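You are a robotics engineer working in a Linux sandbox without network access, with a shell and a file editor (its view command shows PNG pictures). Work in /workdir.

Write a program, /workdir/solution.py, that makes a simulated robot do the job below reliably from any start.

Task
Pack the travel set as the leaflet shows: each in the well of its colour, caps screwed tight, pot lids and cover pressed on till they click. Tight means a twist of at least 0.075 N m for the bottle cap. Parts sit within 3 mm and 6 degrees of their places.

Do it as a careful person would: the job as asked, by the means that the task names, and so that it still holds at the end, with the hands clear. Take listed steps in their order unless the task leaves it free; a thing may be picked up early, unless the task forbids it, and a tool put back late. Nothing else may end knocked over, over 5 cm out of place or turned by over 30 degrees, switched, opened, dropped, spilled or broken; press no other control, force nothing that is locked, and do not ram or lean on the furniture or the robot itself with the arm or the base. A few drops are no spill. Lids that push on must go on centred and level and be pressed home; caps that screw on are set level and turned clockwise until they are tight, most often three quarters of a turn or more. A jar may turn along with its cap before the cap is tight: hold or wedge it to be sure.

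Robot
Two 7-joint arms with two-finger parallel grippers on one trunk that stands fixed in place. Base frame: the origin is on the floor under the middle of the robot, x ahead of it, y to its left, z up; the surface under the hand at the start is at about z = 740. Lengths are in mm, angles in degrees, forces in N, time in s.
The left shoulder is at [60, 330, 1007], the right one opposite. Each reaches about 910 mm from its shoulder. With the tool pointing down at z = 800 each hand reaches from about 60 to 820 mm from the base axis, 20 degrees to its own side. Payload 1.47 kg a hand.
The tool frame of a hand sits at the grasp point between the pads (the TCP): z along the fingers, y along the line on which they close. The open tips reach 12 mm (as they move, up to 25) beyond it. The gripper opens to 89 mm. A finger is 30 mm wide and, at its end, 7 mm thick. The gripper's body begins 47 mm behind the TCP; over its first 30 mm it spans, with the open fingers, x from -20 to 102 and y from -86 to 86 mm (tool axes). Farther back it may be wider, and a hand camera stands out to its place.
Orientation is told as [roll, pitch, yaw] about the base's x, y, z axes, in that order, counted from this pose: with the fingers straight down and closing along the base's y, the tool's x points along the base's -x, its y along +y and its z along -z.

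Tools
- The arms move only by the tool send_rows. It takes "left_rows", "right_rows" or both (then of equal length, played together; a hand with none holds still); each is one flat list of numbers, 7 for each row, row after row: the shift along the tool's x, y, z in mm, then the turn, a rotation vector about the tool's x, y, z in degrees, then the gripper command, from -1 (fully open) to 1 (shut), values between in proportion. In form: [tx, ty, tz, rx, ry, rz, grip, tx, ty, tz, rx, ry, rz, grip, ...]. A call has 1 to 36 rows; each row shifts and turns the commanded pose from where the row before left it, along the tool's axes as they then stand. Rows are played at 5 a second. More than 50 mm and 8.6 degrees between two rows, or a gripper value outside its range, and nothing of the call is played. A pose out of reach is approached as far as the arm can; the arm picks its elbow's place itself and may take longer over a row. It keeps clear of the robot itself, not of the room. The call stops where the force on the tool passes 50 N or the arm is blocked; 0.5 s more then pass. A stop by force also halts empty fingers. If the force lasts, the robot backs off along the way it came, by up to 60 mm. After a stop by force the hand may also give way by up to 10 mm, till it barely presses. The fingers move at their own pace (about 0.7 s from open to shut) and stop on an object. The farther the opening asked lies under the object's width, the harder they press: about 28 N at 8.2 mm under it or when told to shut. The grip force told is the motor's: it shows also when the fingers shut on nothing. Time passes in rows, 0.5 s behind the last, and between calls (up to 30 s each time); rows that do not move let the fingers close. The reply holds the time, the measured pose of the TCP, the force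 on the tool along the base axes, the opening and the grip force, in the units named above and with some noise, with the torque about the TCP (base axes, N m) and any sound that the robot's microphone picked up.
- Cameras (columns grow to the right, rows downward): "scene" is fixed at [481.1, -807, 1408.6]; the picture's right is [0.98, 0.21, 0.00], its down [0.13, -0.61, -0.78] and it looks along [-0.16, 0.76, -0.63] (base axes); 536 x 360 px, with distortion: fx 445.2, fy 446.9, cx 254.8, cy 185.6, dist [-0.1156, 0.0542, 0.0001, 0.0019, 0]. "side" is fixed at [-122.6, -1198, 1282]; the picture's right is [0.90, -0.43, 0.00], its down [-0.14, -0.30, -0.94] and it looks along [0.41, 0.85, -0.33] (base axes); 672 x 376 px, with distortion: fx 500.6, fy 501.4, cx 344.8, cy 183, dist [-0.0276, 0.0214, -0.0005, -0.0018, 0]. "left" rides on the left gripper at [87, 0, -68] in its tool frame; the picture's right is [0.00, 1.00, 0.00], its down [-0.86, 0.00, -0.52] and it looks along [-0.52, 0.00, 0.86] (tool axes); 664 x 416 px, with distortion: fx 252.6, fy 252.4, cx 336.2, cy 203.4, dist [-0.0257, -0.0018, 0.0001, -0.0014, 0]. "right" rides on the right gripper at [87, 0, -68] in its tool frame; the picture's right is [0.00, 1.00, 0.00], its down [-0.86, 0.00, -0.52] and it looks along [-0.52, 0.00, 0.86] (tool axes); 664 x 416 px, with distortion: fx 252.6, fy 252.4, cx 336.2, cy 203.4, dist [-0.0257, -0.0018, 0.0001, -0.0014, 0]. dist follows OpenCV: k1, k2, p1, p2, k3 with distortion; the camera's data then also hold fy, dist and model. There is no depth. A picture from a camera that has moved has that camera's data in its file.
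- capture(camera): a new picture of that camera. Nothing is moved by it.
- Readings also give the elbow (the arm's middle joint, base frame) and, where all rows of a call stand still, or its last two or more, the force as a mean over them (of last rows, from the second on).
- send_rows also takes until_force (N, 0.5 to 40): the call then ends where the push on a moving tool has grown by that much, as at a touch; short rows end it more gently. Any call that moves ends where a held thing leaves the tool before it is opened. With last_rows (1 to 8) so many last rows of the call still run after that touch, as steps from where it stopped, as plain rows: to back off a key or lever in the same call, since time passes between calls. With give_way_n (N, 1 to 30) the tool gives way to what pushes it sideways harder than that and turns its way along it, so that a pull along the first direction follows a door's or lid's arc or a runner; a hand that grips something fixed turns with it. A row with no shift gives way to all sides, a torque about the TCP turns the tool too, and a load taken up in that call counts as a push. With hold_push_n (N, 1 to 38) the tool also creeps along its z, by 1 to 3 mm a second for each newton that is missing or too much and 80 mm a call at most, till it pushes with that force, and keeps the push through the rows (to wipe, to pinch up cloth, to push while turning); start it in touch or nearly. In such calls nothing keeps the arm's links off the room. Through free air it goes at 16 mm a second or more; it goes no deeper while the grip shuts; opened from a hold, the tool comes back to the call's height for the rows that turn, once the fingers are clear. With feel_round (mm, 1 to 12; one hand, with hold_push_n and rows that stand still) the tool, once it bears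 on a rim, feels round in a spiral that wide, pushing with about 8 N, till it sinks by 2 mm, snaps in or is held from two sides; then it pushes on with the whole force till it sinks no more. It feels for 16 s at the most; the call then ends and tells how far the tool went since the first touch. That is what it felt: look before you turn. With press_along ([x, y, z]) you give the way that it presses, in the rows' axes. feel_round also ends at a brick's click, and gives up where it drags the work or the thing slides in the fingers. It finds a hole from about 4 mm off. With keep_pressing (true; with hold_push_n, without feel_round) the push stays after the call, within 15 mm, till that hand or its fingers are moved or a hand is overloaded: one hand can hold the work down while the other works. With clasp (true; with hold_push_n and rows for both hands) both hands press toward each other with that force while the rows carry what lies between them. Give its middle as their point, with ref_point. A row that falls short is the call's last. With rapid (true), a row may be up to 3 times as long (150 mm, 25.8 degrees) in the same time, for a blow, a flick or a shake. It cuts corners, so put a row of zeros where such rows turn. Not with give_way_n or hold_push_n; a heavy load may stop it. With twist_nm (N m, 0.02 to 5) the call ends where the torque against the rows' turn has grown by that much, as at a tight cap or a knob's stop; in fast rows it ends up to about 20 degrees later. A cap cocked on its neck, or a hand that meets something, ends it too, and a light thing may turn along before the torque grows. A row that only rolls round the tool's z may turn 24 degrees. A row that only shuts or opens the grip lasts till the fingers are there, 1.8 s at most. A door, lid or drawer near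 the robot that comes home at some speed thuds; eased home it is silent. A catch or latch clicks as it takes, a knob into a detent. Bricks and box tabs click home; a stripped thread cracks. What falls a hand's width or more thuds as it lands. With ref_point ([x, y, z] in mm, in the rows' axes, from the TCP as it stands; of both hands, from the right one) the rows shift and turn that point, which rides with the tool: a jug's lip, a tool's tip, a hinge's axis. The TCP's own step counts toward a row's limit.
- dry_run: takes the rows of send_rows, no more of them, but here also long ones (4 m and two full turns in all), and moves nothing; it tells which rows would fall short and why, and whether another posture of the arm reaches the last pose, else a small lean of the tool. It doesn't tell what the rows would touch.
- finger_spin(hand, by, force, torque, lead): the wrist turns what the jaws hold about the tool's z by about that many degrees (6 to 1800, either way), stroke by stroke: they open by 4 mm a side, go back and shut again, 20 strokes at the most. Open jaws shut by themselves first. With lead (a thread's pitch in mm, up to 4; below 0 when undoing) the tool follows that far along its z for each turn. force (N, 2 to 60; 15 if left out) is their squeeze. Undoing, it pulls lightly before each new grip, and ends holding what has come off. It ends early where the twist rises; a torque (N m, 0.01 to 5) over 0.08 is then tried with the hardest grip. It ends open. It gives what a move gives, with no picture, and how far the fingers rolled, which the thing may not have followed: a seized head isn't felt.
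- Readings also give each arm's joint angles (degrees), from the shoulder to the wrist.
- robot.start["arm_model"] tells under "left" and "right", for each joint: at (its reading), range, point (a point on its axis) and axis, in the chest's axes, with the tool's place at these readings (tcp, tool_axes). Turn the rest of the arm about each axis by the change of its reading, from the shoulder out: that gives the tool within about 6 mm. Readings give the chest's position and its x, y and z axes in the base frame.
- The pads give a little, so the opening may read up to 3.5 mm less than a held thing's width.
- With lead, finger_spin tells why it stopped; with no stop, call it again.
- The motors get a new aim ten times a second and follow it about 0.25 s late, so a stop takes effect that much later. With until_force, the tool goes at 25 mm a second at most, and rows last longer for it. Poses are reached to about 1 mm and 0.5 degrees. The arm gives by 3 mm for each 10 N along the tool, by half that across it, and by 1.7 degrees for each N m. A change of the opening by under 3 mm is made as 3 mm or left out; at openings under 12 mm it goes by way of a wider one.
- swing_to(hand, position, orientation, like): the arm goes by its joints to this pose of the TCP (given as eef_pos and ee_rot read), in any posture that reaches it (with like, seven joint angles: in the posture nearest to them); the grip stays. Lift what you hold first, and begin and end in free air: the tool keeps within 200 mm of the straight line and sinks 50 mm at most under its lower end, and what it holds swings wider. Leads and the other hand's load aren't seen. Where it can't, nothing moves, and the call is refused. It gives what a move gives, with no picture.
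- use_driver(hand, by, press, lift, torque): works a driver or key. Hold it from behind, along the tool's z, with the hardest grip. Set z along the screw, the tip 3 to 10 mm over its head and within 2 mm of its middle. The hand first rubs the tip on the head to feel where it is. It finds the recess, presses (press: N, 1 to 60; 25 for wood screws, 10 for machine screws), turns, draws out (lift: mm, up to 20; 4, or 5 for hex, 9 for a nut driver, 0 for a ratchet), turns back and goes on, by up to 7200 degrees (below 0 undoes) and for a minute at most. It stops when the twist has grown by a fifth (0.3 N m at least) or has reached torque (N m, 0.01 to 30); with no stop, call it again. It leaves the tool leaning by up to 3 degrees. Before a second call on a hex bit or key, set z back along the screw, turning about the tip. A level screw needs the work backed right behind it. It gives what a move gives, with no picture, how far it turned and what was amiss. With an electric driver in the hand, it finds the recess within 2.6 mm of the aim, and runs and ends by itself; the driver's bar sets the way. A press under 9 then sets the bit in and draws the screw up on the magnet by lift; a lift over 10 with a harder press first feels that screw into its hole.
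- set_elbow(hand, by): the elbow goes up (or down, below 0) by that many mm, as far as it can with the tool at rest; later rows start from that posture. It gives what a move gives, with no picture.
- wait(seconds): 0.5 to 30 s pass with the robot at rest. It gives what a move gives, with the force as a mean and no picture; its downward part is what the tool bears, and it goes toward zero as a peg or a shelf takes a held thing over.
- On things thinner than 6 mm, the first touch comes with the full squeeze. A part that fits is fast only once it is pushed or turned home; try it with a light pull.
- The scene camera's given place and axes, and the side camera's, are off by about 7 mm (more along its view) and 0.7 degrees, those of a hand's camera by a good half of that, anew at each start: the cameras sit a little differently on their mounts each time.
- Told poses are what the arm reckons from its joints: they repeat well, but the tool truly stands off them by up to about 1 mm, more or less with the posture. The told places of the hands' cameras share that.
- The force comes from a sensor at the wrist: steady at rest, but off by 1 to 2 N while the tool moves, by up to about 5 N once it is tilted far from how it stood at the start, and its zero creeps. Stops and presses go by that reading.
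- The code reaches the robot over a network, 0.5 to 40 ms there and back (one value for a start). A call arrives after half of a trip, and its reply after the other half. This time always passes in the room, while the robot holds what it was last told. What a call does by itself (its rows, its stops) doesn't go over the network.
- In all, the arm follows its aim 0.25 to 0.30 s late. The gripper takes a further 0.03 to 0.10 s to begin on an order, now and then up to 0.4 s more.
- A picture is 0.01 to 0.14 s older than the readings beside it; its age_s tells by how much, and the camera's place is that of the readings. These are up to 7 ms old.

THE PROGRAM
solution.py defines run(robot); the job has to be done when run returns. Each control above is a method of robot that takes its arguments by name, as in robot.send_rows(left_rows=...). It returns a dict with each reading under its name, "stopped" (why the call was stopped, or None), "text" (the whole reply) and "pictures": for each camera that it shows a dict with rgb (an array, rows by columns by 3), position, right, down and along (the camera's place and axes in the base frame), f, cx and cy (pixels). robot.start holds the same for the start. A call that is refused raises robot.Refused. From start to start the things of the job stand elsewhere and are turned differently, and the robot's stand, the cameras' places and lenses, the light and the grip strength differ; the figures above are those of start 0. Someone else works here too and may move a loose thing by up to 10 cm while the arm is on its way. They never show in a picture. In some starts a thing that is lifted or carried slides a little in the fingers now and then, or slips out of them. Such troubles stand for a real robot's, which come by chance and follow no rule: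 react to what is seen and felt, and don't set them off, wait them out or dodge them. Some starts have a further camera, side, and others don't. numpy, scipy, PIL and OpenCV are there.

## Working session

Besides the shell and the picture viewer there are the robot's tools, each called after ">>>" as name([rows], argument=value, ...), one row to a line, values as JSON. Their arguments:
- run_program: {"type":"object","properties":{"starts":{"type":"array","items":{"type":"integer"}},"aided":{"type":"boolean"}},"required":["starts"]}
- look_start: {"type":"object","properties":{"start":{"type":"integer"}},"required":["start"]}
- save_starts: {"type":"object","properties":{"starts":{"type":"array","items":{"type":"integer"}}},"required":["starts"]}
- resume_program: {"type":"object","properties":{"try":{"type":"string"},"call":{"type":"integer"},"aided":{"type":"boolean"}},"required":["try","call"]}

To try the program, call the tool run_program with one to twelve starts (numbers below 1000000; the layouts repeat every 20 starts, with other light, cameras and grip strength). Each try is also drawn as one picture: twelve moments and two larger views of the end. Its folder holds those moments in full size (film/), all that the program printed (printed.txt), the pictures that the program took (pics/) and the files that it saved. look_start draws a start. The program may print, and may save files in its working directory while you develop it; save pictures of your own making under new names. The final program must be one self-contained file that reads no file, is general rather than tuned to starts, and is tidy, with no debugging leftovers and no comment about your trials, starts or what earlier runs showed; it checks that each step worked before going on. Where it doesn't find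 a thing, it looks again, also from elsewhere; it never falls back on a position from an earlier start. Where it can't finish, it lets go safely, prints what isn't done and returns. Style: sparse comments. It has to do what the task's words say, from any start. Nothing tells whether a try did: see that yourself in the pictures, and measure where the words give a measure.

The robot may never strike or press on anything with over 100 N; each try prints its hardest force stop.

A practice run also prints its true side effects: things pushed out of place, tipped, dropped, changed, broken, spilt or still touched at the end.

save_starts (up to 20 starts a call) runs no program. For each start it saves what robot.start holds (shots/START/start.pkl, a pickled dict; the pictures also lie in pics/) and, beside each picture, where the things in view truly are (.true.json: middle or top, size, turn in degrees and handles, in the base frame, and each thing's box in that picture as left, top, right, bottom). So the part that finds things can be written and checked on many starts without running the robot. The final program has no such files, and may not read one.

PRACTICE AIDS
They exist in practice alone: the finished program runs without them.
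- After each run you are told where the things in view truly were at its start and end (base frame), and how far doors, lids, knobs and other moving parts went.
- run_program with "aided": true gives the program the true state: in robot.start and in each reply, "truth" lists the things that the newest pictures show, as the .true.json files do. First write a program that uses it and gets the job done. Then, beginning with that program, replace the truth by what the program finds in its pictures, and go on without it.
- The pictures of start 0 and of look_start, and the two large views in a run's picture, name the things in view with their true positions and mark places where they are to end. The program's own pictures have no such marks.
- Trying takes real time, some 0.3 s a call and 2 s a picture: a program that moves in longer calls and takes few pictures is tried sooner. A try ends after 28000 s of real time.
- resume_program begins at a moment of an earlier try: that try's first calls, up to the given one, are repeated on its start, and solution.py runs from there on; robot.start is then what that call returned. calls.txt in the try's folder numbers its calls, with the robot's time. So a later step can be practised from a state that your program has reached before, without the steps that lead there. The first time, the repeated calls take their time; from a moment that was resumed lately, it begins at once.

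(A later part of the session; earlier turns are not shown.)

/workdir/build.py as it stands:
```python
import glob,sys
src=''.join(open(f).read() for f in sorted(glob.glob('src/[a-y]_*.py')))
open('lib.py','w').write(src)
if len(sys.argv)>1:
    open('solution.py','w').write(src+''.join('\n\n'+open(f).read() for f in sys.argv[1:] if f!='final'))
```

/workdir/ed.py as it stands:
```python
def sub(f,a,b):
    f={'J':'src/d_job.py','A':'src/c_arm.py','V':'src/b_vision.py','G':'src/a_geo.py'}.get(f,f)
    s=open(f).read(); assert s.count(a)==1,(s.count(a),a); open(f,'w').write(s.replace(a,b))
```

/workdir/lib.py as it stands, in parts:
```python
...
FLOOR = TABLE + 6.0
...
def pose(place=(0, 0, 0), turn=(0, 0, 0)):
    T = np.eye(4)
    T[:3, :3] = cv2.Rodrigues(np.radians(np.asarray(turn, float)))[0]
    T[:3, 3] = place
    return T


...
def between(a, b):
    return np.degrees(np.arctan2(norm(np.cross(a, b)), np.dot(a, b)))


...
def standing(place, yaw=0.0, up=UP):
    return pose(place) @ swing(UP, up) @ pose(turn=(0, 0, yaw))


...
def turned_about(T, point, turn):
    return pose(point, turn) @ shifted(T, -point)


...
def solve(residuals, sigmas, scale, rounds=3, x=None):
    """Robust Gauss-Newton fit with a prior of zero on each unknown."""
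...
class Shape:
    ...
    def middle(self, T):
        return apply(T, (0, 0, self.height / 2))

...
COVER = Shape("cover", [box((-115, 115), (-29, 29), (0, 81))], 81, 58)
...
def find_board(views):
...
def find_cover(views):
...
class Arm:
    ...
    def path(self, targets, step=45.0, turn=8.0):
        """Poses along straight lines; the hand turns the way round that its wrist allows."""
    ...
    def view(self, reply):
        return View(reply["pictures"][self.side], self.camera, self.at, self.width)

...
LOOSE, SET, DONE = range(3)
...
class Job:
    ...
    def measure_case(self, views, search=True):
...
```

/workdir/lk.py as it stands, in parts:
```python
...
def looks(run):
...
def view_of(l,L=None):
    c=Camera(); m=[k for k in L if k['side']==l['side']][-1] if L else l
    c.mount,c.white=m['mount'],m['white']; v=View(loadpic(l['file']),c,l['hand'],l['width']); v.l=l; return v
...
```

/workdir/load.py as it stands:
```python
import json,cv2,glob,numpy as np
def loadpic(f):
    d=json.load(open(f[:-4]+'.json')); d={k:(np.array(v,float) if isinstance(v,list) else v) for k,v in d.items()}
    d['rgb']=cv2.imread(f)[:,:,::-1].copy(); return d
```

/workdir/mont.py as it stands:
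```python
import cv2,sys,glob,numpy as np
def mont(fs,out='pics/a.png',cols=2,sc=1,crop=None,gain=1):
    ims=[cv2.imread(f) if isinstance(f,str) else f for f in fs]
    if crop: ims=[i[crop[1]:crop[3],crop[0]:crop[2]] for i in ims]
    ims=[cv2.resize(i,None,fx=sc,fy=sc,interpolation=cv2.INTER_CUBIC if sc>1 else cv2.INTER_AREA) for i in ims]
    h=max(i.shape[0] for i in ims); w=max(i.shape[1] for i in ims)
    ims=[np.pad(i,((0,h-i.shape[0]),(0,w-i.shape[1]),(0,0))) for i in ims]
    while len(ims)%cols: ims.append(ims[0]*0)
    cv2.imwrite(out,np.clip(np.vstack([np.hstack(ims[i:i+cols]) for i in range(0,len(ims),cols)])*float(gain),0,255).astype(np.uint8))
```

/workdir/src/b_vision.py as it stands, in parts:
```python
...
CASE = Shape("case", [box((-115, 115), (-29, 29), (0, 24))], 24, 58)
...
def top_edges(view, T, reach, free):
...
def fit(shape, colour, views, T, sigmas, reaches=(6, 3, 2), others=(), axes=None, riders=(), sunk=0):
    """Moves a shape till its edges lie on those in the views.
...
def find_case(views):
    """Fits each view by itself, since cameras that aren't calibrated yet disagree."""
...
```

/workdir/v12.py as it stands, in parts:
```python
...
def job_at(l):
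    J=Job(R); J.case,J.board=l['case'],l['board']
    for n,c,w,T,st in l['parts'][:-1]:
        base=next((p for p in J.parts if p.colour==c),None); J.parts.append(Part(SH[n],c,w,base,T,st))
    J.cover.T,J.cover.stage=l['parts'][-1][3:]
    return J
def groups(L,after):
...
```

```bash
cd /workdir && sed -n 1,380p src/d_job.py
```

```text
# ---- the job

@dataclass(eq=False)
class Part:
    shape: Shape
    colour: str = None
    well: int = 0
    base: "Part" = None
    T: np.ndarray = None
    stage: int = 0
    arm: Arm = None
    tried: tuple = ()
    doubted: np.ndarray = None
    askew: bool = False

    def __str__(self):
        return f"{self.colour} {self.shape.name}" if self.colour else self.shape.name


LOOSE, SET, DONE = range(3)

# over the part's underside: where the finger tips hold it; over the case's: where it rests when set down,
# where it ends up, and where it is stopped if it misses
GRIP_HEIGHT = {BOTTLE: 32, POT: 15, CAP: 5, LID: 2.5, COVER: 46}
SET_HEIGHT = {BOTTLE: 6, POT: 6, CAP: 68, LID: 35.2, COVER: 7.6}
HOME_HEIGHT = {BOTTLE: 6, POT: 6, CAP: 62.3, LID: 34, COVER: 6.5}
MISS_HEIGHT = {BOTTLE: 24, POT: 24, CAP: 74, LID: 41, COVER: 24}
SLIDE = {BOTTLE: 3, POT: 2.5, CAP: 1.5, LID: 1.5, COVER: 12}
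WIGGLE = {BOTTLE: [1] * 2 + [-1] * 4 + [1] * 2, POT: [6] * 3 + [-6] * 6 + [6] * 3, CAP: [6] * 4,
          LID: [6] * 3 + [-6] * 6 + [6] * 3, COVER: [0.3] * 2 + [-0.3] * 4 + [0.3] * 2}
NUDGES = [(0, 0), (0, 0), (1.5, 1.5), (-1.5, -1.5), (1.5, -1.5), (-1.5, 1.5)]
TIGHT = 0.11
FALLEN = 33
ATTEMPTS = 7


def alike(A, B, degrees):
    return (norm(turn_of(inv(A) @ B)) < degrees and between(A[:3, 2], B[:3, 2]) < degrees / 2
            and norm((A - B)[:3, 3]) < 60)


class Job:
    def __init__(self, robot):
        self.arms = [Arm(robot, "left"), Arm(robot, "right")]
        self.first_views = [arm.view(robot.start) for arm in self.arms if arm.side in robot.start["pictures"]]
        self.troubles = (Trouble, robot.Refused, ValueError, cv2.error)
        self.case = self.board = None
        self.cover = Part(COVER)
        self.parts = []

    # what is where

    def seat(self, part, heights):
        return self.case @ pose((part.well * WELL_PITCH, 0, heights[part.shape]))

    def where(self, part):
        if part.stage == LOOSE:
            return part.T
        return self.seat(part, SET_HEIGHT if part.stage == SET else HOME_HEIGHT)

    def things(self, but=(), cover=False):
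        parts = [p for p in self.parts + [self.cover] * cover if p not in but and p.T is not None]
        held = {arm.part: arm.at @ arm.in_hand for arm in self.arms if arm.part}
        return [(p.shape, held[p] if p in held else self.where(p)) for p in parts]

    def obstacles(self, part):
        """Points on the other things, and on the leaflet, which leans back behind the board and the part."""
        things = self.things([part], cover=True) + [(CASE, self.case)]
        foot = max(self.board[0, 3] + 165, apply(part.T, part.shape.skin)[:, 0].max() + 15)
        leaflet = [[foot + z * 0.72, self.board[1, 3] + y, TABLE + z]
                   for z in range(0, 270, 8) for y in range(-330, 331, 10)]
        return np.vstack([apply(T, shape.skin) for shape, T in things] + [leaflet])

    def ground(self, points):
        def over(shape, T):
            return np.all(abs(apply(inv(T), points)[..., :2]) < shape.pieces[0].max(0)[:2] + 2, -1)

        return np.where(over(CASE, self.case), FLOOR + CASE.height, np.where(over(BOARD, self.board), FLOOR, TABLE))

    def other(self, arm):
        return self.arms[arm is self.arms[0]]

    def overview(self, yaws=(100, 180, 270), shift=0):
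        views = []
        for arm in sorted(self.arms, key=lambda a: a.sign * a.at[1, 3]):
            arm.opening = arm.opening if arm.part else WIDEST
            arm.travel(tool((400 + shift, 190 * arm.sign - 40, 1040), yaws[0] * arm.sign), 12)
        for arm in self.arms:
            for yaw in yaws:
                views += arm.look_from(tool((400 + shift, 190 * arm.sign - 40, 1040), yaw * arm.sign))
        return views

    def close_views(self, arm, middle, slants=((270, 20), (180, 10), (90, 20), (90, -20)), distance=230):
        self.other(arm).park()
        views = []
        for yaw, pitch in slants:
            turn = pose(turn=(0, 0, yaw * arm.sign)) @ pose(turn=(0, pitch, 0)) @ FLIP
            views += arm.look_from(shifted(turn, middle - apply(turn, (87 - 0.33 * distance, 0, 0.94 * distance - 68))))
        return views

    def set_up(self, shift):
        """Finds the case, calibrates both cameras on it, reads its wells' colours and finds the parts."""
        for arm in self.arms:
            arm.camera.mount = np.eye(4)
        views = self.first_views * (shift == 0) + self.overview(shift=shift)
        found = find_case(views)
        if found.score < 0.15:
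            raise Trouble("the case wasn't found")
        for arm in self.arms:
            close = self.close_views(arm, apply(found.T, (0, 0, 24)))
            if len(close) < 2:
                raise Trouble(f"the {arm.side} camera can't be brought to the case")
            own = [v for v in views if v.camera is arm.camera] + close
            fitted = calibrate(arm.camera, own, found.T)
            if not fitted.good:
                raise Trouble("the case couldn't be measured")
            balance(arm.camera, own, fitted.T)
            views += close
        self.case = fitted.T
        self.board = find_board(views).T
        colours = well_colours(views, self.case)
        if len(set(colours)) < 5:
            raise Trouble("the wells' colours couldn't be told")
        for shape, top, wells in ((BOTTLE, CAP, (-2, 0, 2)), (POT, LID, (-1, 1))):
            bases = [Part(shape, colours[i + 2], i) for i in wells]
            self.parts += bases + [Part(top, p.colour, p.well, p) for p in bases]
        self.find_loose(views)

    def find_loose(self, views):
        loose = [part for part in self.parts if part.stage == LOOSE]
        for part in loose:
            if part.T is not None:
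                found = fit(part.shape, part.colour, views, part.T, LEVEL, (4, 3, 2), self.things([part]))
                part.T = found.T if found.score > 0.75 else None
        for part in loose:
            if part.T is None:
                self.search(part, views)
        if self.cover.stage == LOOSE:
            self.search(self.cover, views)

    def search(self, part, views):
        """Looks for a part on the table, then on the case."""
        if part is self.cover:
            return self.search_cover(views)
        shape, others = part.shape, self.things([part])
        found = find_part(views, shape, part.colour, others + [(CASE, self.case)], self.board)
        if found.score < 0.8 and self.is_due(part):
            fits = [fit(shape, part.colour, views, self.seat(part, heights), sigmas, (5, 4, 3, 2), others,
                        sunk=22 if heights is SET_HEIGHT and shape.foil else 0)
                    for heights, sigmas in ((SET_HEIGHT, SEATED), (SET_HEIGHT, FREE), (MISS_HEIGHT, FREE))]
            if fits[0].good and stands(shape, part.colour, views, fits[0].T) and not part.askew:
                part.stage = DONE if shape.foil else SET
                if self.sits(part, views):
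                    return
                part.stage = LOOSE
            top = FLOOR + CASE.height
            fits += [fallen(shape, part.colour, views, spot, top, others)
                     for spot in part_spots(views, part.colour, shape, others, top)]
            found = max(found, *fits[1:], key=score_of)
        apart = all(norm(s.middle(T) - shape.middle(found.T)) > 12 for s, T in others)
        part.T = found.T if found.good and apart else None

    def search_cover(self, views):
        cover, found = self.cover, find_cover(views)
        seat = self.seat(cover, SET_HEIGHT)
        if self.is_due(cover):
            fits = [fit(COVER, None, views, shifted(seat, (0, 0, z)), FREE, (8, 5, 3, 2)) for z in (0, 18, 50)]
            found = max(found, *fits, key=score_of)
        off_seat = norm(COVER.middle(found.T) - COVER.middle(seat))
        if found.score < 0.4:
            cover.T = None
        elif off_seat > 30:
            cover.T = closed_end_up(views, found.T)
        else:
            cover.T = found.T
            if off_seat < 10 and leaning(found.T) < 4 and not cover.askew:
                cover.stage = SET

    def is_due(self, part):
        return part is next((p for p in self.parts + [self.cover] if p.stage != DONE), None)

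    def survey(self, attempt=0):
        views = self.overview(((100, 180, 270), (290, 210, 130, 50))[attempt % 2], (0, 70, -70)[attempt % 3])
        self.measure_case(views)
        self.find_loose(views)

    def packed(self):
        """What stands in each filled well, as one shape, with its colour and its pose in the case."""
        stacks = {}
        for part in self.parts:
            if part.stage != LOOSE:
                base = inv(self.case) @ self.where(part.base or part)
                height = self.where(part)[2, 3] - (self.case @ base)[2, 3]
                shape = stacked(part.base.shape, part.shape, height) if part.base else part.shape
                stacks[part.well] = (shape, part.colour, base)
        return list(stacks.values())

    def measure_case(self, views, search=True):
        others = self.things([p for p in self.parts if p.stage != LOOSE])
        fits = [fit(CASE, None, views, self.case, [5, 5, 0.03, 0.01, 0.01, 3], reaches, others, riders=self.packed())
                for reaches in ((2.5, 2, 1.5), (8, 5, 3, 1.5))]
        found = max(fits, key=score_of)
        seen = score_of(found) > 0.5
        if not seen and search:
            found = find_case(views)
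            flipped = found.T @ pose(turn=(0, 0, 180))
            known, self.case = self.case, min((found.T, flipped), key=lambda T: between(T[:3, 0], self.case[:3, 0]))
            if self.measure_case(views, False):
                return True
            self.case = known
            return False
        if seen:
            self.case = raised(found.T, FLOOR)
        return seen

    def see_case(self, arm, hand_of):
        """Takes the hand over the case, following the case if that was moved. Gives the view from there."""
        self.other(arm).park()
        unmoved = False
        for _ in range(4):
            arm.travel(hand_of())
            view = arm.look()
            if arm.part:
                self.check_hold(arm, view)
            if self.measure_case([view], False) or unmoved:
                return view
            before, high = self.case, shifted(arm.at, (0, 0, 120))
            views = arm.look_from(high) + arm.look_from(tool(high[:3, 3], arm.neutral(high)))
            seen = self.measure_case(views) or self.measure_case(self.overview())
            unmoved = seen and norm((self.case - before)[:3, 3]) < 2
            self.other(arm).park()
        raise Trouble("the case was lost from view")

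    # taking

    @staticmethod
    def top_grips(part):
        """Poses of the hand on an upright part, each with the width that it grips and a cost."""
        shape, T = part.shape, part.T
        for turn in range(0, 360, {BOTTLE: 90, COVER: 180}.get(shape, 15)):
            width = 30 if shape is BOTTLE and turn % 180 else shape.width
            grip = (0, 0, GRIP_HEIGHT[shape] + tip_length(width))
            yield standing(T[:3, 3], yaw_of(T) + turn, T[:3, 2]) @ pose(grip) @ FLIP, width, 0

    def slanted_grips(self, part, offsets=range(-8, 9, 2), by_its_ends=False):
        """The same for a fallen part: a hand that leans one way can set it down leaning the other way."""
        shape, T = part.shape, part.T
        level = T[:3, 1] if shape is BOTTLE else unit(np.cross(T[:3, 2], UP) + T[:3, 1] / 1000)
        sides = [(apply(pose(turn=T[:3, 2] * turn), level), 30 if shape is BOTTLE and turn % 180 else shape.width)
                 for turn in range(0, 360, 90 if shape is BOTTLE else 30)]
        sides += [(T[:3, 2], shape.height), (-T[:3, 2], shape.height)] * by_its_ends
        for (side, width), pitch in itertools.product(sides, (PITCHES[0], -15, 0, 25, 40, PITCHES[1])):
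            if abs(side[2]) < 0.3:
                frame = frame_of(shape.middle(T), side, unit(side * side[2] - UP)) @ pose(turn=(0, pitch, 0))
                tip, hold = self.best_tip(part, frame, width, offsets)
                hand = frame @ pose(tip - (0, 0, tip_length(width)))
                if hold > 4 and apply(hand, BODY)[:, 2].min() > FLOOR + 2:
                    yield hand, width, 20 + 40 * resting_pitch(inv(hand) @ T)[1] + abs(pitch) / 10 - hold / 2

    def best_tip(self, part, frame, width, offsets):
        """Where the pads cover most of a part's side without meeting the ground, now or when it is set down."""
        held = inv(frame) @ part.T
        body = part.shape.pieces[0]
        line = apply(held, box((0,), (0,), np.arange(0.5, body[:, 2].max())))
        down = pose(turn=(0, resting_pitch(held)[0], 0))[2, :3]
        tips = box(offsets, (0,), np.arange(-12, 11))
        corners = tips[:, None] + box((-15, 15), (-width / 2 - 12, width / 2 + 12), (0,))
        world = apply(frame, corners)
        clear = (world[..., 2] - self.ground(world)).min(1) > 1.5
        clear &= (corners @ down).max(1) < (apply(held, body) @ down).max() + 1.5
        under = line - tips[:, None]
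        depth = -3 if abs(held[1, 2]) > 0.7 else -0.5
        covered = np.sum((abs(under[..., 0]) < 14) & (under[..., 2] < depth) & (under[..., 2] > -32), 1)
        hold = (np.minimum(covered, 14) + covered / 20 - abs(tips[:, 0]) / 10) * clear
        return tips[np.argmax(hold)], hold.max()

    def grasps(self, part):
        """Ways to take a part, the best first: the arm, its pose, the part's width and the opening."""
        tilt = leaning(part.T)
        grips = list(self.top_grips(part)) if tilt < FALLEN else []
        if tilt > 5 and part is not self.cover:
            grips += self.slanted_grips(part)
        yield from self.rated(part, grips)
        if part is not self.cover:
            hemmed_in = [grip for offset in (-10, -5, 0, 5, 10) for grip in self.slanted_grips(part, (offset,), True)]
            yield from self.rated(part, hemmed_in)

    def rated(self, part, grips):
        obstacles, options = self.obstacles(part), []
        for (hand, width, extra), margin in itertools.product(grips, (7, 4)):
            half = width / 2
            tips = box((-15, 0, 15), (-half - margin - 7, -half, half, half + margin + 7), (tip_length(width),))
            tips = apply(hand, tips)
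            lift = max(np.max(self.ground(tips) + 1.5 - tips[:, 2]), 0)
            lifted = hand @ pose((0, 0, -lift))
            gap = hand_gap(lifted, width + 2 * margin, obstacles)
            extra += 4 * sum(alike(T, hand, 40) for T in part.tried) + 2 * lift - min(gap, 8) - margin / 2
            for arm in self.arms:
                wrist, far = abs(arm.wrist_at(hand)), norm(apply(hand, (0, 0, -200))[:2] - arm.shoulder)
                cost = extra + wrist / 60 + far / 100 + (max(wrist - 130, 0) + max(260 - far, far - 650, 0)) / 3
                if gap > 0.5 and wrist < 165 and lift < 0.6 * part.shape.height:
                    options.append((cost, arm, lifted, width, width + 2 * margin))
        return [option[1:] for option in sorted(options, key=lambda option: option[0])]

    def choose(self, options):
        """The first option whose arm can reach its pose and rise from it."""
        refused = {arm: [] for arm in self.arms}
        for option in options:
            arm, hand = option[:2]
            if len(refused[arm]) < 20 and not any(alike(T, hand, 25) for T in refused[arm]):
                self.other(arm).park()
                if arm.reaches(arm.route(self.above(hand)) + [hand, shifted(hand, (0, 0, 120))]):
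                    return option
                refused[arm].append(hand)
        raise Trouble("no hand can get there")

    @staticmethod
    def above(hand):
        return hand @ pose((0, 0, -45))

    def recheck(self, part, view, refine=False):
        """Checks in a close view that a loose part is still there. A new search that finds it there settles it."""
        found = fit(part.shape, part.colour, [view], part.T, LEVEL, (5, 3, 2, 1.5), self.things([part]))
        if part is self.cover:  # this view shows too little of its ends
            along = part.T[:3, 0]
            found.T = shifted(found.T, along * ((part.T - found.T)[:3, 3] @ along))
        shift = norm((found.T - part.T)[:3, 3])
        if found.score < (0.55 if shift < 4 else 0.85) or found.count < 20 or shift > 7:
            before, part.doubted = part.doubted, part.shape.middle(part.T)
            if before is None or norm(before - part.doubted) > 3:
                raise Trouble(f"the {part} isn't where it was")
        elif refine or shift > 2.5:
            part.T = found.T

    def pick(self, part):
        arm, hand = self.choose(self.grasps(part))[:2]
        upright = leaning(part.T) < FALLEN
        arm.opening = WIDEST
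        arm.travel(self.above(hand))
        self.recheck(part, arm.look(), upright and part.shape is not COVER)
        option = next((o for o in self.grasps(part) if o[0] is arm and alike(o[1], hand, 14)), None)
        if not option:
            raise Trouble(f"there is no room round the {part}")
        _, hand, width, arm.opening = option
        part.tried += (hand,)
        if arm.feel(hand, part.shape.height - GRIP_HEIGHT[part.shape] + 4 if upright else 25) > 2.5:
            raise Trouble(f"the fingers met something at the {part}")
        arm.take(part, width)
        part.askew = False
        self.level_in_hand(arm)
        if upright:
            self.learn_hold(arm)
        arm.move(shifted(arm.aim, (0, 0, 20)), step=10)

    @staticmethod
    def level_in_hand(arm):
        """The flat pads turn what they hold so that it lies along them."""
        shape, T = arm.part.shape, arm.in_hand
        if abs(T[1, 2]) > 0.7:
            return
        frame = frame_of(shape.middle(T), (0, 1, 0), unit(T[:3, 2] * [1, 0, 1]))
        quarters = 0 if shape in ROUND else round(yaw_of(inv(frame) @ T) / 90)
        arm.in_hand = frame @ pose((0, 0, -shape.height / 2), (0, 0, 90 * quarters))

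    # setting down

    def learn_hold(self, arm):
        """Measures where the part is between the fingers while it still rests, and notes how it appears there."""
        part, view = arm.part, arm.look()
        found = fit(part.shape, part.colour, [view], arm.at @ arm.in_hand, [3, 0.1, 0.03, 0.03, 0.03, 0.03],
                    (4, 2, 1), axes=arm.at)
        if found.good and part.shape is not COVER:
            arm.in_hand = inv(arm.at) @ found.T
        arm.seen_in_hand = self.in_fingers(arm, view)

    @staticmethod
    def in_fingers(arm, view):
        """Fits the held part across the line of sight; along that line one view tells too little."""
```

```bash
cd /workdir && sed -n 381,743p src/d_job.py
```

```text
        part, T = arm.part, arm.at @ arm.in_hand
        ray = unit(part.shape.middle(T) - view.eye)
        axes = frame_of((0, 0, 0), arm.at[:3, 1], ray)
        tilt = 3 if part.shape is BOTTLE else 0.03
        found = fit(part.shape, part.colour, [view], T, [5, 0.1, 0.03, 0.03, tilt, 0.03], (6, 3, 2, 1), axes=axes)
        found.T = inv(arm.at) @ found.T
        return found

    def check_hold(self, arm, view):
        before, now = arm.seen_in_hand, self.in_fingers(arm, view)
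        corners = np.vstack(arm.part.shape.pieces)
        slid = norm(apply(now.T, corners) - apply(before.T, corners), axis=1).max()
        if slid > SLIDE[arm.part.shape] or now.score < 0.35 * before.score:
            raise Trouble(f"the {arm.part} slid in the fingers")

    def hand_for(self, arm, seat):
        hands = [seat @ pose(turn=(0, 0, turn)) @ inv(arm.in_hand) for turn in (0, 180)]
        return min(hands, key=lambda T: abs(arm.wrist_at(T)))

    def base_offset(self, part, view):
        """How far the bottle or pot stands from the middle of its well."""
        if not part.base:
            return np.zeros(3)
        home = self.where(part.base)
        found = fit(part.base.shape, part.colour, [view], home, [3, 3, 0.03, 0.03, 0.03, 2], (3, 2, 1.5),
                    self.things([part.base]), sunk=22)
        return (found.T - home)[:3, 3] * [1, 1, 0] * found.good

    def put_in(self, part):
        arm, shape = part.arm, part.shape
        depth = (80 if shape is COVER else MISS_HEIGHT[shape]) - SET_HEIGHT[shape]
        arm.rise()
        self.check_hold(arm, arm.look())
        for nudge in NUDGES[:2 if shape is COVER else None]:
            view = self.see_case(arm, lambda: self.hand_for(arm, self.seat(part, SET_HEIGHT)))
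            seat = shifted(self.seat(part, SET_HEIGHT) @ pose((*nudge, 0)), self.base_offset(part, view))
            hand = self.hand_for(arm, seat)
            tips = apply(hand, np.vstack(hand_pieces(arm.width)))[:, 2].min()
            short = max(self.case[2, 3] + 25.2 - tips, -2)
            arm.sounds.clear()
            if arm.feel(hand, depth + 3, -short, 1.2) > depth + 4 or shape is COVER and arm.at[2, 3] > hand[2, 3] + 25:
                raise Trouble(f"something is in the way of the {part}")
            if self.work_in(arm, hand[2, 3] + (2.2 if part.base else 9)) or part.base and self.has_caught(arm):
                arm.release()
                part.stage = DONE if shape in (BOTTLE, POT) else SET
                arm.rise()
                return
        raise Trouble(f"the {part} doesn't go in")

    @staticmethod
    def work_in(arm, low_enough):
        """Pushes and twists lightly, so that the chamfers lead a part that has met the rim."""
        push = 4 if arm.part.shape is COVER else 6
        for turns in ([0] * 6, WIGGLE[arm.part.shape]):
            if arm.at[2, 3] > low_enough:
                arm.send([arm.row(turn=(0, 0, turn)) for turn in turns], hold_push_n=push)
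        went_in = arm.at[2, 3] <= low_enough
        arm.relax()
        return went_in

    def has_caught(self, arm):
        """Whether a cap or lid that seems too high is on all the same: then its base comes up with it."""
        down = arm.aim
        arm.move(shifted(down, (0, 0, 10)), step=5)
        if self.sits(arm.part.base, [arm.look()]):
            return False
        arm.feel(down, 3, 1, 1.2)
        return True

    def sits(self, part, views):
        """Whether the views show the part where its stage says that it is."""
        seat = self.where(part.base or part)
        if part.base:
            below = part.base.shape
            return coloured(views, part.colour, apply(seat, disc(0.8 * below.foil, below.height))) > 0.8
        found = fit(part.shape, part.colour, views, seat, SEATED, (4, 3, 2), self.things([part]), sunk=22)
        return found.score > 0.5 and found.count > 12 and norm((found.T - seat)[:3, 3]) < 3

    def confirm(self, part):
        """Looks whether the part is in its place. The clear cover is left to touch and ear."""
        def shown(views, search):
            return self.measure_case(views, search) and (part is self.cover or self.sits(part, views))

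        if shown([part.arm.look()], False):
            return
        views = self.close_views(part.arm, part.shape.middle(self.where(part)), distance=180)
        if not shown(views, True) and part is not self.cover:
            part.stage = LOOSE
            raise Trouble(f"the {part} isn't in its place")

    # closing

    def screw(self, cap):
        arm, turned = cap.arm, 0.0
        view = self.see_case(arm, lambda: self.hand_at(arm, self.seat(cap, SET_HEIGHT), GRIP_HEIGHT[CAP] + 1, 25, 110))
        seat = shifted(self.seat(cap, SET_HEIGHT), self.base_offset(cap, view))
        for stroke in range(8):
            hand = self.hand_at(arm, seat, GRIP_HEIGHT[CAP] + 1 - min(turned / 120, 5.7), 25, 110)
            arm.opening = 35
            if stroke:
                arm.move(hand)
            elif arm.feel(hand, 15) > 2.5:
                raise Trouble(f"the fingers met something at the {cap}")
            zero = arm.moment[2]
            arm.grip(0)
            if abs(arm.width - 24) > 3.5:
                cap.stage = LOOSE
                raise Trouble(f"the fingers missed the {cap}")
            tight = self.twist(arm, (zero + arm.moment[2]) / 2)
            turned += 110 - arm.wrist_at(arm.at)
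            arm.relax()
            arm.grip(35)
            if tight:
                break
        else:
            raise Trouble(f"the {cap} doesn't get tight")
        cap.askew = turned < 400 and self.touch_top(cap)[1] > 3
        cap.stage = LOOSE if cap.askew else DONE
        arm.rise()
        if cap.askew:
            raise Trouble(f"the {cap} is cocked")

    @staticmethod
    def twist(arm, zero):
        """One stroke of the wrist, pushing down so that the case stays; true once the cap is tight."""
        arm.send([arm.row()] * 2, hold_push_n=8)
        slack = 3
        while (room := arm.wrist_at(arm.at) + 110) > (10 if slack > 2 else -30) and -arm.sign * arm.wrist < 160:
            if slack > 2:
                if not arm.send([arm.row(turn=(0, 0, 10))] * int(room / 10), hold_push_n=8, twist_nm=0.04):
                    break
                slack = 0
            turn = 1.5 if arm.moment[2] - zero > 0.06 else 4
            arm.send([arm.row(turn=(0, 0, turn))] + [arm.row()] * 3, hold_push_n=12)
            twists = [arm.moment[2] - zero]
            while len(twists) < 3 and np.mean(twists) > TIGHT:
                arm.send([arm.row()] * 2, hold_push_n=12)
                twists.append(arm.moment[2] - zero)
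            if np.mean(twists) > TIGHT:
                return True
            slack = slack + 1 if twists[0] < 0.035 else 0
        return False

    @staticmethod
    def hand_at(arm, T, height, opening, wrist):
        place = apply(T, (0, 0, height + tip_length(opening)))
        return tool(place, arm.neutral(pose(place)) + wrist)

    def touch_top(self, part):
        """Sets the finger tips on a part. Gives the hand's pose once the part is home, and how far off that is."""
        arm, shape = part.arm, part.shape
        arm.opening = 30 if shape is COVER else 12
        top = self.seat(part, HOME_HEIGHT) @ pose((0, 0, shape.height + tip_length(arm.opening)))
        hand = min((top @ pose(turn=(0, 0, turn)) @ FLIP for turn in (0, 180)), key=lambda T: abs(arm.wrist_at(T)))
        self.other(arm).park()
        arm.travel(shifted(hand, (0, 0, 30)))
        return hand, arm.feel(hand, MISS_HEIGHT[shape] - HOME_HEIGHT[shape] + 3, 3, 1.5)

    def press(self, part):
        arm, (hand, high) = part.arm, self.touch_top(part)
        zero = arm.force[2]
        for _ in range(30 if -2.5 < high < (11 if part is self.cover else 3.7) else 0):
            if arm.clicked() and arm.at[2, 3] - hand[2, 3] < 2 or arm.force[2] - zero > 34:
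                break
            back = inv(arm.at) @ raised(hand, arm.at[2, 3])
            arm.send([arm.row(back[:3, 3] * 0.7 + [0, 0, 2], turn_of(back) * 0.5), arm.row(), arm.row()])
        part.askew = not arm.clicked()
        part.stage = LOOSE if part.askew else DONE
        arm.relax()
        arm.rise()
        if part.askew:
            raise Trouble(f"the {part} didn't click")

    # standing things up

    def study(self, part):
        middle = part.shape.middle(part.T)
        arm = min(self.arms, key=lambda a: norm(middle[:2] - a.shoulder))
        arm.opening = WIDEST
        slants = ((270, 0), (180, -8), (180, 48), (90, 0), (20, -10))
        views = self.close_views(arm, middle, slants, 300 if part is self.cover else 220)
        self.measure_case(views, False)
        self.search(part, views)

    def free_spots(self, arm):
        """Poses in which the hand can set its load down on the board, well away from the other things."""
        part, obstacles = arm.part, self.obstacles(arm.part)
        nearest = cKDTree(obstacles[:, :2])
        pitch, quarters = resting_pitch(arm.in_hand)
        spots = apply(self.board, box(np.arange(-130, 131, 10), np.arange(-130, 131, 10), (6,)))
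        lane = box(np.arange(-120, 121, 20), (-15, 15), (0,))
        options = []
        for turn in range(0, 360, 90):
            level = tool((0, 0, 0), yaw_of(self.board) + turn)
            hand = level @ pose(turn=(0, pitch, 0))
            held = hand @ arm.in_hand
            hand = shifted(hand, (*-part.shape.middle(held)[:2], -part.shape.lowest(held)))
            skin = apply(hand @ arm.in_hand, part.shape.skin)[:, :2]
            feet = spots[:, None, :2] + skin[::len(skin) // 150 + 1]
            room = nearest.query(feet)[0].min(1)
            edge = (BOARD.pieces[0].max(0)[:2] - abs((feet - self.board[:2, 3]) @ self.board[:2, :2])).min((1, 2))
            far = norm(spots[:, :2] - (370, self.board[1, 3]), axis=1)
            cost = far / 20 - np.minimum(room, 45) - 3 * np.minimum(edge, 10)
            if quarters:
                cost -= np.minimum(nearest.query(spots[:, None, :2] + apply(level, lane)[:, :2])[0].min(1), 45) / 2
            for i in np.flatnonzero((room > 10) & (edge > 0)):
                T = shifted(hand, spots[i])
                options.append((cost[i] + abs(arm.wrist_at(T)) / 30 + max(abs(arm.wrist_at(T)) - 130, 0), T))
        for _, T in sorted(options, key=lambda option: option[0])[:600]:
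            if hand_gap(T, arm.width + 10, obstacles) > 4:
                yield arm, T

    def set_aside(self, arm):
        """Sets what the hand holds down on a free spot, as near to upright as the hand can turn it."""
        part, hand = arm.part, self.choose(self.free_spots(arm))[1]
        arm.travel(hand)
        if arm.feel(hand, 30 + arm.droop, 10, 1.5, -UP) > 10:
            arm.send(arm.rows(arm.path([hand], 2.5)), until_force=10)
        arm.relax()
        arm.release()
        arm.rise()
        if leaning(hand @ FLIP) < 30 and leaning(part.T) < FALLEN and part is not self.cover:
            part.T = standing((*part.T[:2, 3], FLOOR), yaw_of(part.T))
            found = fit(part.shape, part.colour, [arm.look()], part.T, LEVEL, (12, 8, 5, 3, 2), self.things([part]))
            if found.good:
                part.T = found.T
                return
        self.study(part)

    def hand_over_cover(self):
        """Turns the cover by a quarter: one hand lifts it by its sides, the other takes it by what is to be up."""
        cover, T = self.cover, self.cover.T
        on_side = leaning(T) < 135
        (width, depth), taken = ((81, 26), (58, 37)) if on_side else ((58, 37), (81, 26))
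        obstacles, options = self.obstacles(cover), []
        for arm in self.arms:
            for toward in [T[:3, 2]] if on_side else [T[:3, 1], -T[:3, 1]]:
                heading = np.degrees(np.arctan2(toward[1], toward[0])) - 90 * arm.sign
                hand = tool(COVER.middle(T) + (0, 0, depth), heading) @ pose((60, 0, 0))
                if hand_gap(hand, min(width + 14, WIDEST), obstacles) > 0:
                    options.append((arm, hand))
        giver, hand = self.choose(sorted(options, key=lambda o: abs(o[0].wrist_at(o[1]))))
        giver.opening = WIDEST
        giver.travel(self.above(hand))
        self.recheck(cover, giver.look())
        giver.opening = min(width + 14, WIDEST)
        if giver.feel(hand, 24) > 4:
            raise Trouble("the fingers met something at the cover")
        giver.take(cover, width)
        giver.move(shifted(giver.aim, (0, 0, 30)), step=10)
        taker, meeting = self.other(giver), np.array([400.0, -20.0, 930.0])
        slant = pose(turn=(-45 * giver.sign, 0, 0))
        offer = shifted(slant @ tool((0, 0, 0), 180), meeting) @ pose((60, 0, -depth))
        fetch = shifted(inv(slant) @ tool((0, 0, 0), 180), meeting) @ pose((0, 0, -taken[1]))
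        giver.move(raised(giver.aim, 940), tool(meeting + (60, 0, 10), 180), offer)
        try:
            taker.opening = min(taken[0] + 20, WIDEST)
            taker.move(tool((400, 260 * taker.sign, 1040), 180), fetch @ pose((0, 0, -90)))
            giver.send([giver.row()])
            cover.T = giver.at @ giver.in_hand
            if taker.feel(fetch, 30) > 6:
                raise Trouble("the fingers met something at the cover")
            taker.take(cover, taken[0])
        finally:
            done = giver if taker.part else taker
            done.release(20)
            done.move(done.aim @ pose((0, 0, -75)), step=15)
            done.move(tool((400, 280 * done.sign, 1020), 180))
            self.other(done).move(tool(meeting + (0, 0, 30), 180))
        if on_side:
            self.level_in_hand(taker)
        self.set_aside(taker)

    def fetch(self, part):
        """Takes a loose part up; one that doesn't come to sit square in the fingers is first stood on the board."""
        if part.T is not None and (part is self.cover or leaning(part.T) >= FALLEN):
            self.study(part)
        for _ in range(5):
            if part.stage != LOOSE:
                return
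            if part.T is None:
                raise Trouble(f"the {part} wasn't found")
            tilt = leaning(part.T)
            if part is self.cover and tilt >= FALLEN:
                self.hand_over_cover()
                continue
            flat = tilt < 2 and abs(part.T[2, 3] - self.ground(part.T[:3, 3])) < 3
            self.pick(part)
            held = part.arm.in_hand
            deep = GRIP_HEIGHT[part.shape] + tip_length(part.arm.width) - held[2, 3]
            square = leaning(FLIP @ held) < 3 and max(abs(held[0, 3]), deep) < 4.5
            if tilt < FALLEN and square and (flat or part.shape.foil):
                return
            self.set_aside(part.arm)
        raise Trouble(f"the {part} couldn't be stood up")

    # the whole

    def pack(self, part):
        if part.stage == LOOSE:
            self.fetch(part)
        if part.stage == LOOSE:
            self.put_in(part)
            self.confirm(part)
        if part.stage == SET:
            part.arm = part.arm or self.arms[0]
            (self.screw if part.shape is CAP else self.press)(part)
            if part is not self.cover:
                self.confirm(part)

    def let_go(self):
        for arm in self.arms:
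            arm.relax()
            if arm.part:
                arm.droop = np.ptp(arm.part.shape.skin, axis=0).max() / 2
            else:
                arm.grip(max(arm.opening, arm.width + 10))
            arm.rise()
        for arm in self.arms:
            if arm.part:
                self.set_aside(arm)

    def complete(self, part):
        for attempt in range(ATTEMPTS):
            try:
                if attempt:
                    self.let_go()
                    part.T = None
                    self.survey(attempt - 1)
                return self.pack(part)
            except self.troubles as trouble:
                print(trouble)
        raise Trouble(f"gave up on the {part}")

    def work(self):
        for shift in (0, 80, -60, 30):
            try:
                self.set_up(shift)
                break
            except self.troubles as trouble:
                print(trouble)
        else:
            raise Trouble("gave up on the case")
        for part in self.parts + [self.cover]:
            self.complete(part)

    def withdraw(self):
        for step in [self.let_go] * 2 + [arm.park for arm in self.arms]:
            try:
                step()
            except self.troubles as trouble:
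                print(trouble)


def run(robot):
    job = Job(robot)
    try:
        job.work()
    except job.troubles as trouble:
        print(trouble)
    job.withdraw()
    left = [str(part) for part in job.parts + [job.cover] if part.stage != DONE]
    print("Not done: " + (", ".join(left) if job.parts else "nothing is packed") if left else "The set is packed.")
```

```bash
cd /workdir && cat > /tmp/e.py <<'EOF'
from ed import sub
sub('V', '''    x = np.zeros(12)

    def unpack(y):
        return case @ pose(y[:3], y[3:6]), pose(y[6:9], y[9:])

    for reach in (10, 6, 3, 2):
        T, camera.mount = unpack(x)
        sets = [s for v in views for s in top_edges(v, T, reach, v.free)]
        x, errors = solve(lambda y: np.concatenate([s.errors(*unpack(y)) for s in sets]),
                          [10, 10, 0.1, 0.02, 0.02, 5, 5, 5, 8, 1, 1, 1], reach / 3, 4, x)
    T, camera.mount = unpack(x)
    count''', '''    def unpack(y):
        return case @ pose(y[:3], y[3:6]), pose(y[6:9], y[9:])

    x, seen = np.zeros(12), [case_in(view, case).T for view in views]
    for reach in (10, 6, 3, 2):
        sets = [s for view, T in zip(views, seen) for s in top_edges(view, T, reach, view.free)]
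        x, errors = solve(lambda y: np.concatenate([s.errors(*unpack(y)) for s in sets]),
                          [10, 10, 0.1, 0.02, 0.02, 5, 5, 5, 8, 1, 1, 1], reach / 3, 4, x)
        T, camera.mount = unpack(x)
        seen = [T] * len(views)
    count''')
sub('V', '''def calibrate(camera, views, case):''', '''def case_in(view, guess):
    """Fits one view by itself, since views from cameras that aren't calibrated yet disagree."""
    return fit(CASE, None, [view], guess, [10, 10, 0.05, 0.01, 0.01, 5], (14, 10, 6, 3, 2))


def calibrate(camera, views, case):''')
sub('V', '''def find_case(views):
    """Fits each view by itself, since cameras that aren't calibrated yet disagree."""
''', '''def find_case(views):
''')
sub('V', '''        T = standing((*place, FLOOR), yaw)
        fits = [fit(CASE, None, [view], T, [10, 10, 0.05, 0.01, 0.01, 5], (10, 6, 3, 2)) for view in views]
        best''', '''        fits = [case_in(view, standing((*place, FLOOR), yaw)) for view in views]
        best''')
sub('J', 'if found.score < 0.15:', 'if found.score < 0.4:')
EOF
PYTHONPATH=. python /tmp/e.py && python build.py && for n in 0 1 1.8; do OMP_NUM_THREADS=1 python v35.py $n; done
```

```text
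50 score err calscore calerr mount dt
 [0.93 0.72 0.79 0.49 2.5  0.7 ] [1.    2.52  0.93  1.125 6.79  0.77 ] [ 1.    5.56  0.97  2.28 11.88  0.81]
042_start49 [1.   2.74 0.79 1.31 2.5  0.74]
50 score err calscore calerr mount dt
 [0.77 0.5  0.79 0.49 2.35 0.69] [1.    3.305 0.925 1.125 8.345 0.74 ] [ 1.    8.28  0.97  2.28 18.62  0.85]
042_start49 [1.   5.8  0.79 1.32 5.55 0.72]
043_start54 [ 0.77  3.53  0.79  0.57 16.9   0.74]
50 score err calscore calerr mount dt
 [0.69 0.43 0.28 0.49 4.11 0.62] [ 0.985  4.43   0.92   1.145 11.435  0.74 ] [ 1.   14.    0.97 25.71 25.96  0.8 ]
029_start24 [ 0.97 14.    0.43 24.2  15.9   0.73]
029_start31 [ 0.99  2.79  0.43 13.29 20.46  0.71]
042_start42 [ 0.81 12.75  0.28 19.53  9.88  0.72]
042_start49 [0.99 2.3  0.79 1.31 8.2  0.73]
043_start54 [ 0.69  5.13  0.37 10.29 23.18  0.74]
044_start74 [ 0.89 11.39  0.4  25.71  9.22  0.76]
```

```bash
cd /workdir && cat v12.py | head -60; echo ------; cat lk.py; echo -----; cat off.py | head -50; ls runs | tail -45 | tr '\n' ' '
```

```text
from lk import *
from multiprocessing import Pool
import itertools
class R:
    Refused=Exception
    start=pickle.load(open('shots/0/start.pkl','rb'))
def job_at(l):
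    J=Job(R); J.case,J.board=l['case'],l['board']
    for n,c,w,T,st in l['parts'][:-1]:
        base=next((p for p in J.parts if p.colour==c),None); J.parts.append(Part(SH[n],c,w,base,T,st))
    J.cover.T,J.cover.stage=l['parts'][-1][3:]
    return J
def groups(L,after):
    G=[];g=[]
    for l in L:
        if l['call']<after: continue
        hi=l['hand'][2,3]>1000
        if l['who']!='look_from' or (g and (hi!=(g[-1]['hand'][2,3]>1000) or (hi and g[-1]['side']=='right' and l['side']=='left'))):
            if g: G.append(g)
            g=[]
        if l['who']=='look_from': g.append(l)
    return G+[g]*bool(g)
def one(a):
    Ls,name=a; vs=[view_of(l) for l in Ls]; J=job_at(Ls[-1]); p=next(p for p in J.parts+[J.cover] if str(p)==name); p.T=None
    t0=time.time(); J.search(p,vs); tr=[t for l in Ls for t in l['truth'] if t['name'].endswith(p.shape.name)]
    if p.T is None: return f"{Ls[0]['call']} {len(vs)} None stage {p.stage} {time.time()-t0:.0f}s"
    c=p.shape.middle(p.T); t=min(tr,key=lambda t:norm(c-t['centre']))
    return f"{Ls[0]['call']} {len(vs)} {c.round()} e{norm(c-t['centre']):.1f} t{leaning(p.T):.0f}/{t['tilt']} {time.time()-t0:.0f}s"
def check(run,name,after,n=99):
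    with Pool(2) as p:
        for r in p.map(one,[(g,name) for g in groups(looks(run),after)[:n]]): print(run,name,r)
if __name__=='__main__':
    check('026_start11','pink bottle',59); check('025_start11','pink bottle',59,2); check('025_start3','blue bottle',118,4)
------
from off import *
import pickle
def looks(run):
    L=[]
    with open(f'runs/{run}/looks.pkl','rb') as f:
        try:
            while True: L.append(pickle.load(f))
        except EOFError: pass
    fs=sorted([f for f in glob.glob(f'runs/{run}/pics/*_left.png')+glob.glob(f'runs/{run}/pics/*_right.png') if not os.path.basename(f).startswith('000')],key=lambda f:int(os.path.basename(f).split('_')[0]))
    fs=fs[len(fs)-len(L):]
    for l,f in zip(L,fs): l['file']=f
    return L
def view_of(l,L=None):
    c=Camera(); m=[k for k in L if k['side']==l['side']][-1] if L else l
    c.mount,c.white=m['mount'],m['white']; v=View(loadpic(l['file']),c,l['hand'],l['width']); v.l=l; return v
SH={s.name:s for s in (BOTTLE,POT,CAP,LID,COVER)}
-----
import glob,json,time,os,re
from lib import *
from load import loadpic
from mont import mont
from truth import truth
_c=np.eye(4); _c[:3,3]=[87,0,-68]; _r=np.array([0,1,0.]); _a=unit(np.array([-.515,0,.857])); _c[:3,:3]=np.stack([_r,np.cross(_a,_r),_a],1)
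def mkview(f,cams,opening=88.8):
    p=loadpic(f); side='left' if 'left' in os.path.basename(f) else 'right'
    T=np.eye(4); T[:3]=np.stack([p['right'],p['down'],p['along'],p['position']],1)
    v=View(p,cams[side],T@inv(_c),opening); v.name=os.path.basename(f)[:-4]; v.side=side; return v
def views(run,cams): return [mkview(f,cams) for f in sorted(glob.glob(f'runs/{run}/pics/*_left.png')+glob.glob(f'runs/{run}/pics/*_right.png'))]
def draw(v,items,sc=1,gain=1.3,free=False):
    im=np.clip(v.raw[:,:,::-1]*gain,0,255).astype(np.uint8)
    if free: im[v.free==0]=im[v.free==0]//2+np.uint8([60,0,0])
    im=cv2.resize(im,None,fx=sc,fy=sc,interpolation=cv2.INTER_CUBIC)
    for sh,T in items:
        if sh is CASE: P=[apply(T,CASE_POINTS)]
        else: P=[v.outline(apply(T,p))[0] for p in sh.pieces]+([apply(T,ring(sh.foil,sh.height,24))] if sh.foil else [])
        for u in v.project(np.vstack(P)):
            if abs(u).max()<3000: cv2.circle(im,tuple(((u+.5)*sc-.5).round().astype(int)),0 if sc<2 else 1,(0,0,255),-1)
    return im
def desc(sh,T):
    return f"{apply(T,(0,0,sh.height/2)).round(1)} yaw {yaw_of(T):.1f} tilt {between(T[:3,2],UP):.1f}"
040_start21 041_start21 042_start40 042_start41 042_start42 042_start43 042_start44 042_start45 042_start46 042_start48 042_start49 042_start50 043_start42 043_start47 043_start51 043_start52 043_start53 043_start54 043_start55 043_start56 043_start57 043_start58 043_start59 044_start62 044_start63 044_start65 044_start68 044_start72 044_start74 044_start75 044_start77 045_start63 046_start77 047_start74 048_start63 049_start80 049_start81 049_start82 049_start83 049_start84 049_start85 049_start86 049_start87 049_start88 049_start89 
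```

```bash
cd /workdir && cat > v36.py <<'EOF'
# measure_case(search) on late groups of views, the case displaced; find_board / find_cover old vs new
from v12 import *
import lib, lib_old, sys
def one(a):
    run,k=a; L=looks(run); G=[g for g in groups(L,20) if len(g)>=2]
    late=[l for l in L if l['who']=='see_case']
    out=[]
    for g in G[k::3][:3]:
        vs=[view_of(l) for l in g]; J=job_at(g[-1])
        if J.case is None: continue
        true=J.case.copy(); n=sum(p.stage!=LOOSE for p in J.parts)
        J.case=pose((45,-60,0))@turned_about(true,true[:3,3],(0,0,12))
        ok=J.measure_case(vs)
        out.append((run,g[0]['call'],len(vs),n,ok,round(norm((J.case-true)[:3,3]),1),round(between(J.case[:3,0],true[:3,0]),1),'hi' if g[0]['hand'][2,3]>1000 else 'lo'))
    return out
if __name__=='__main__':
    runs=[os.path.basename(d) for r in ('043','044') for d in sorted(glob.glob(f'runs/{r}_*'))]
    with Pool(2) as p:
        for R_ in p.map(one,[(r,k) for r in runs for k in range(3)],1):
            for r in R_: print(*r)
EOF
OMP_NUM_THREADS=1 python v36.py | awk '{print}' | head -80
```

```text
043_start42 467 5 10 True 0.3 0.1 lo
043_start42 519 2 10 True 0.3 0.1 lo
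043_start47 460 5 10 True 0.8 0.1 lo
043_start51 494 5 10 True 0.9 0.0 lo
043_start52 506 5 10 True 0.6 0.0 lo
043_start52 558 2 10 True 0.4 0.0 lo
043_start53 458 6 8 True 0.5 0.0 hi
043_start53 560 2 10 True 0.3 0.1 lo
043_start54 472 6 8 True 0.2 0.1 hi
043_start54 572 2 10 True 1.0 0.1 lo
043_start55 502 5 10 True 0.5 0.3 lo
043_start56 490 5 10 True 1.9 0.1 lo
043_start57 615 6 9 True 0.6 0.2 hi
043_start57 84 8 0 True 1.0 0.2 hi
043_start57 676 5 10 True 1.1 0.0 lo
043_start57 151 6 1 True 1.7 0.1 hi
043_start58 521 5 10 True 1.0 0.1 lo
043_start59 352 6 6 True 0.2 0.1 hi
043_start59 504 5 10 True 0.5 0.1 lo
044_start62 552 6 10 True 0.8 0.1 hi
044_start62 479 5 10 True 0.2 0.2 lo
044_start62 571 4 10 True 0.2 0.1 lo
044_start62 531 2 10 True 0.7 0.0 lo
044_start63 476 5 10 True 0.8 0.1 lo
044_start65 578 2 10 True 0.8 0.0 lo
044_start65 415 6 8 True 0.2 0.2 hi
044_start65 526 2 10 True 1.1 0.0 lo
044_start68 484 5 10 True 0.7 0.0 lo
044_start68 537 2 10 True 0.3 0.0 lo
044_start72 334 6 4 True 1.1 0.0 hi
044_start72 69 6 0 True 0.3 0.0 hi
044_start72 636 5 10 True 0.6 0.1 lo
044_start72 140 6 1 True 1.6 0.1 hi
044_start72 688 2 10 True 0.4 0.1 lo
044_start74 554 5 10 True 0.7 0.1 lo
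044_start75 482 4 7 True 0.3 0.0 lo
044_start75 240 6 4 True 0.1 0.5 hi
044_start75 599 5 10 True 0.7 0.0 lo
044_start75 289 8 4 True 0.7 0.1 hi
044_start77 535 5 10 True 2.0 0.2 lo
```

```bash
cd /workdir && cat > v37.py <<'EOF'
from v12 import *
import lib, lib_old, sys
def one(run):
    L=looks(run); first=[l for l in L if l['who']=='look_from'][:14]
    vs=[view_of(l,L) for l in first]
    a,b=lib.find_board(vs),lib_old.find_board(vs); c,d=lib.find_cover(vs),lib_old.find_cover(vs)
    return run,round(norm((a.T-b.T)[:3,3]),1),round(a.score,2),round(b.score,2),round(norm(COVER.middle(c.T)-COVER.middle(d.T)),1),round(c.score,2),round(d.score,2)
if __name__=='__main__':
    runs=[os.path.basename(d) for r in ('043','044') for d in sorted(glob.glob(f'runs/{r}_*'))]
    with Pool(2) as p:
        for r in p.map(one,runs,1): print(*r)
EOF
OMP_NUM_THREADS=1 python v37.py; awk 'length>120{print FILENAME": "FNR}' src/*.py
```

```text
043_start42 0.0 0.49 0.49 0.0 0.84 0.84
043_start47 0.0 0.4 0.4 0.0 0.78 0.78
043_start51 0.0 0.52 0.52 0.0 0.84 0.84
043_start52 0.0 0.57 0.57 0.0 0.9 0.9
043_start53 0.0 0.65 0.65 0.0 0.78 0.78
043_start54 0.0 0.49 0.49 0.0 0.85 0.85
043_start55 0.0 0.51 0.51 0.0 0.76 0.76
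043_start56 0.0 0.49 0.49 0.0 0.87 0.87
043_start57 0.0 0.48 0.48 0.0 0.88 0.88
043_start58 0.0 0.6 0.6 0.0 0.85 0.85
043_start59 0.0 0.6 0.6 0.0 0.87 0.87
044_start62 0.0 0.47 0.47 0.0 0.91 0.91
044_start63 0.0 0.56 0.56 0.0 0.83 0.83
044_start65 0.0 0.52 0.52 0.0 0.52 0.52
044_start68 0.0 0.57 0.57 0.0 0.9 0.9
044_start72 0.0 0.5 0.5 0.0 0.87 0.87
044_start74 0.0 0.5 0.5 0.0 0.89 0.89
044_start75 0.0 0.4 0.4 0.0 0.87 0.87
044_start77 0.0 0.54 0.54 0.0 0.88 0.88
```

```bash
cd /workdir && python build.py final && cp solution.py bak/final_050.py && cp -r src bak/src_050 && python -c "import solution" && wc solution.py
```

```text
 1760  9932 78474 solution.py
```

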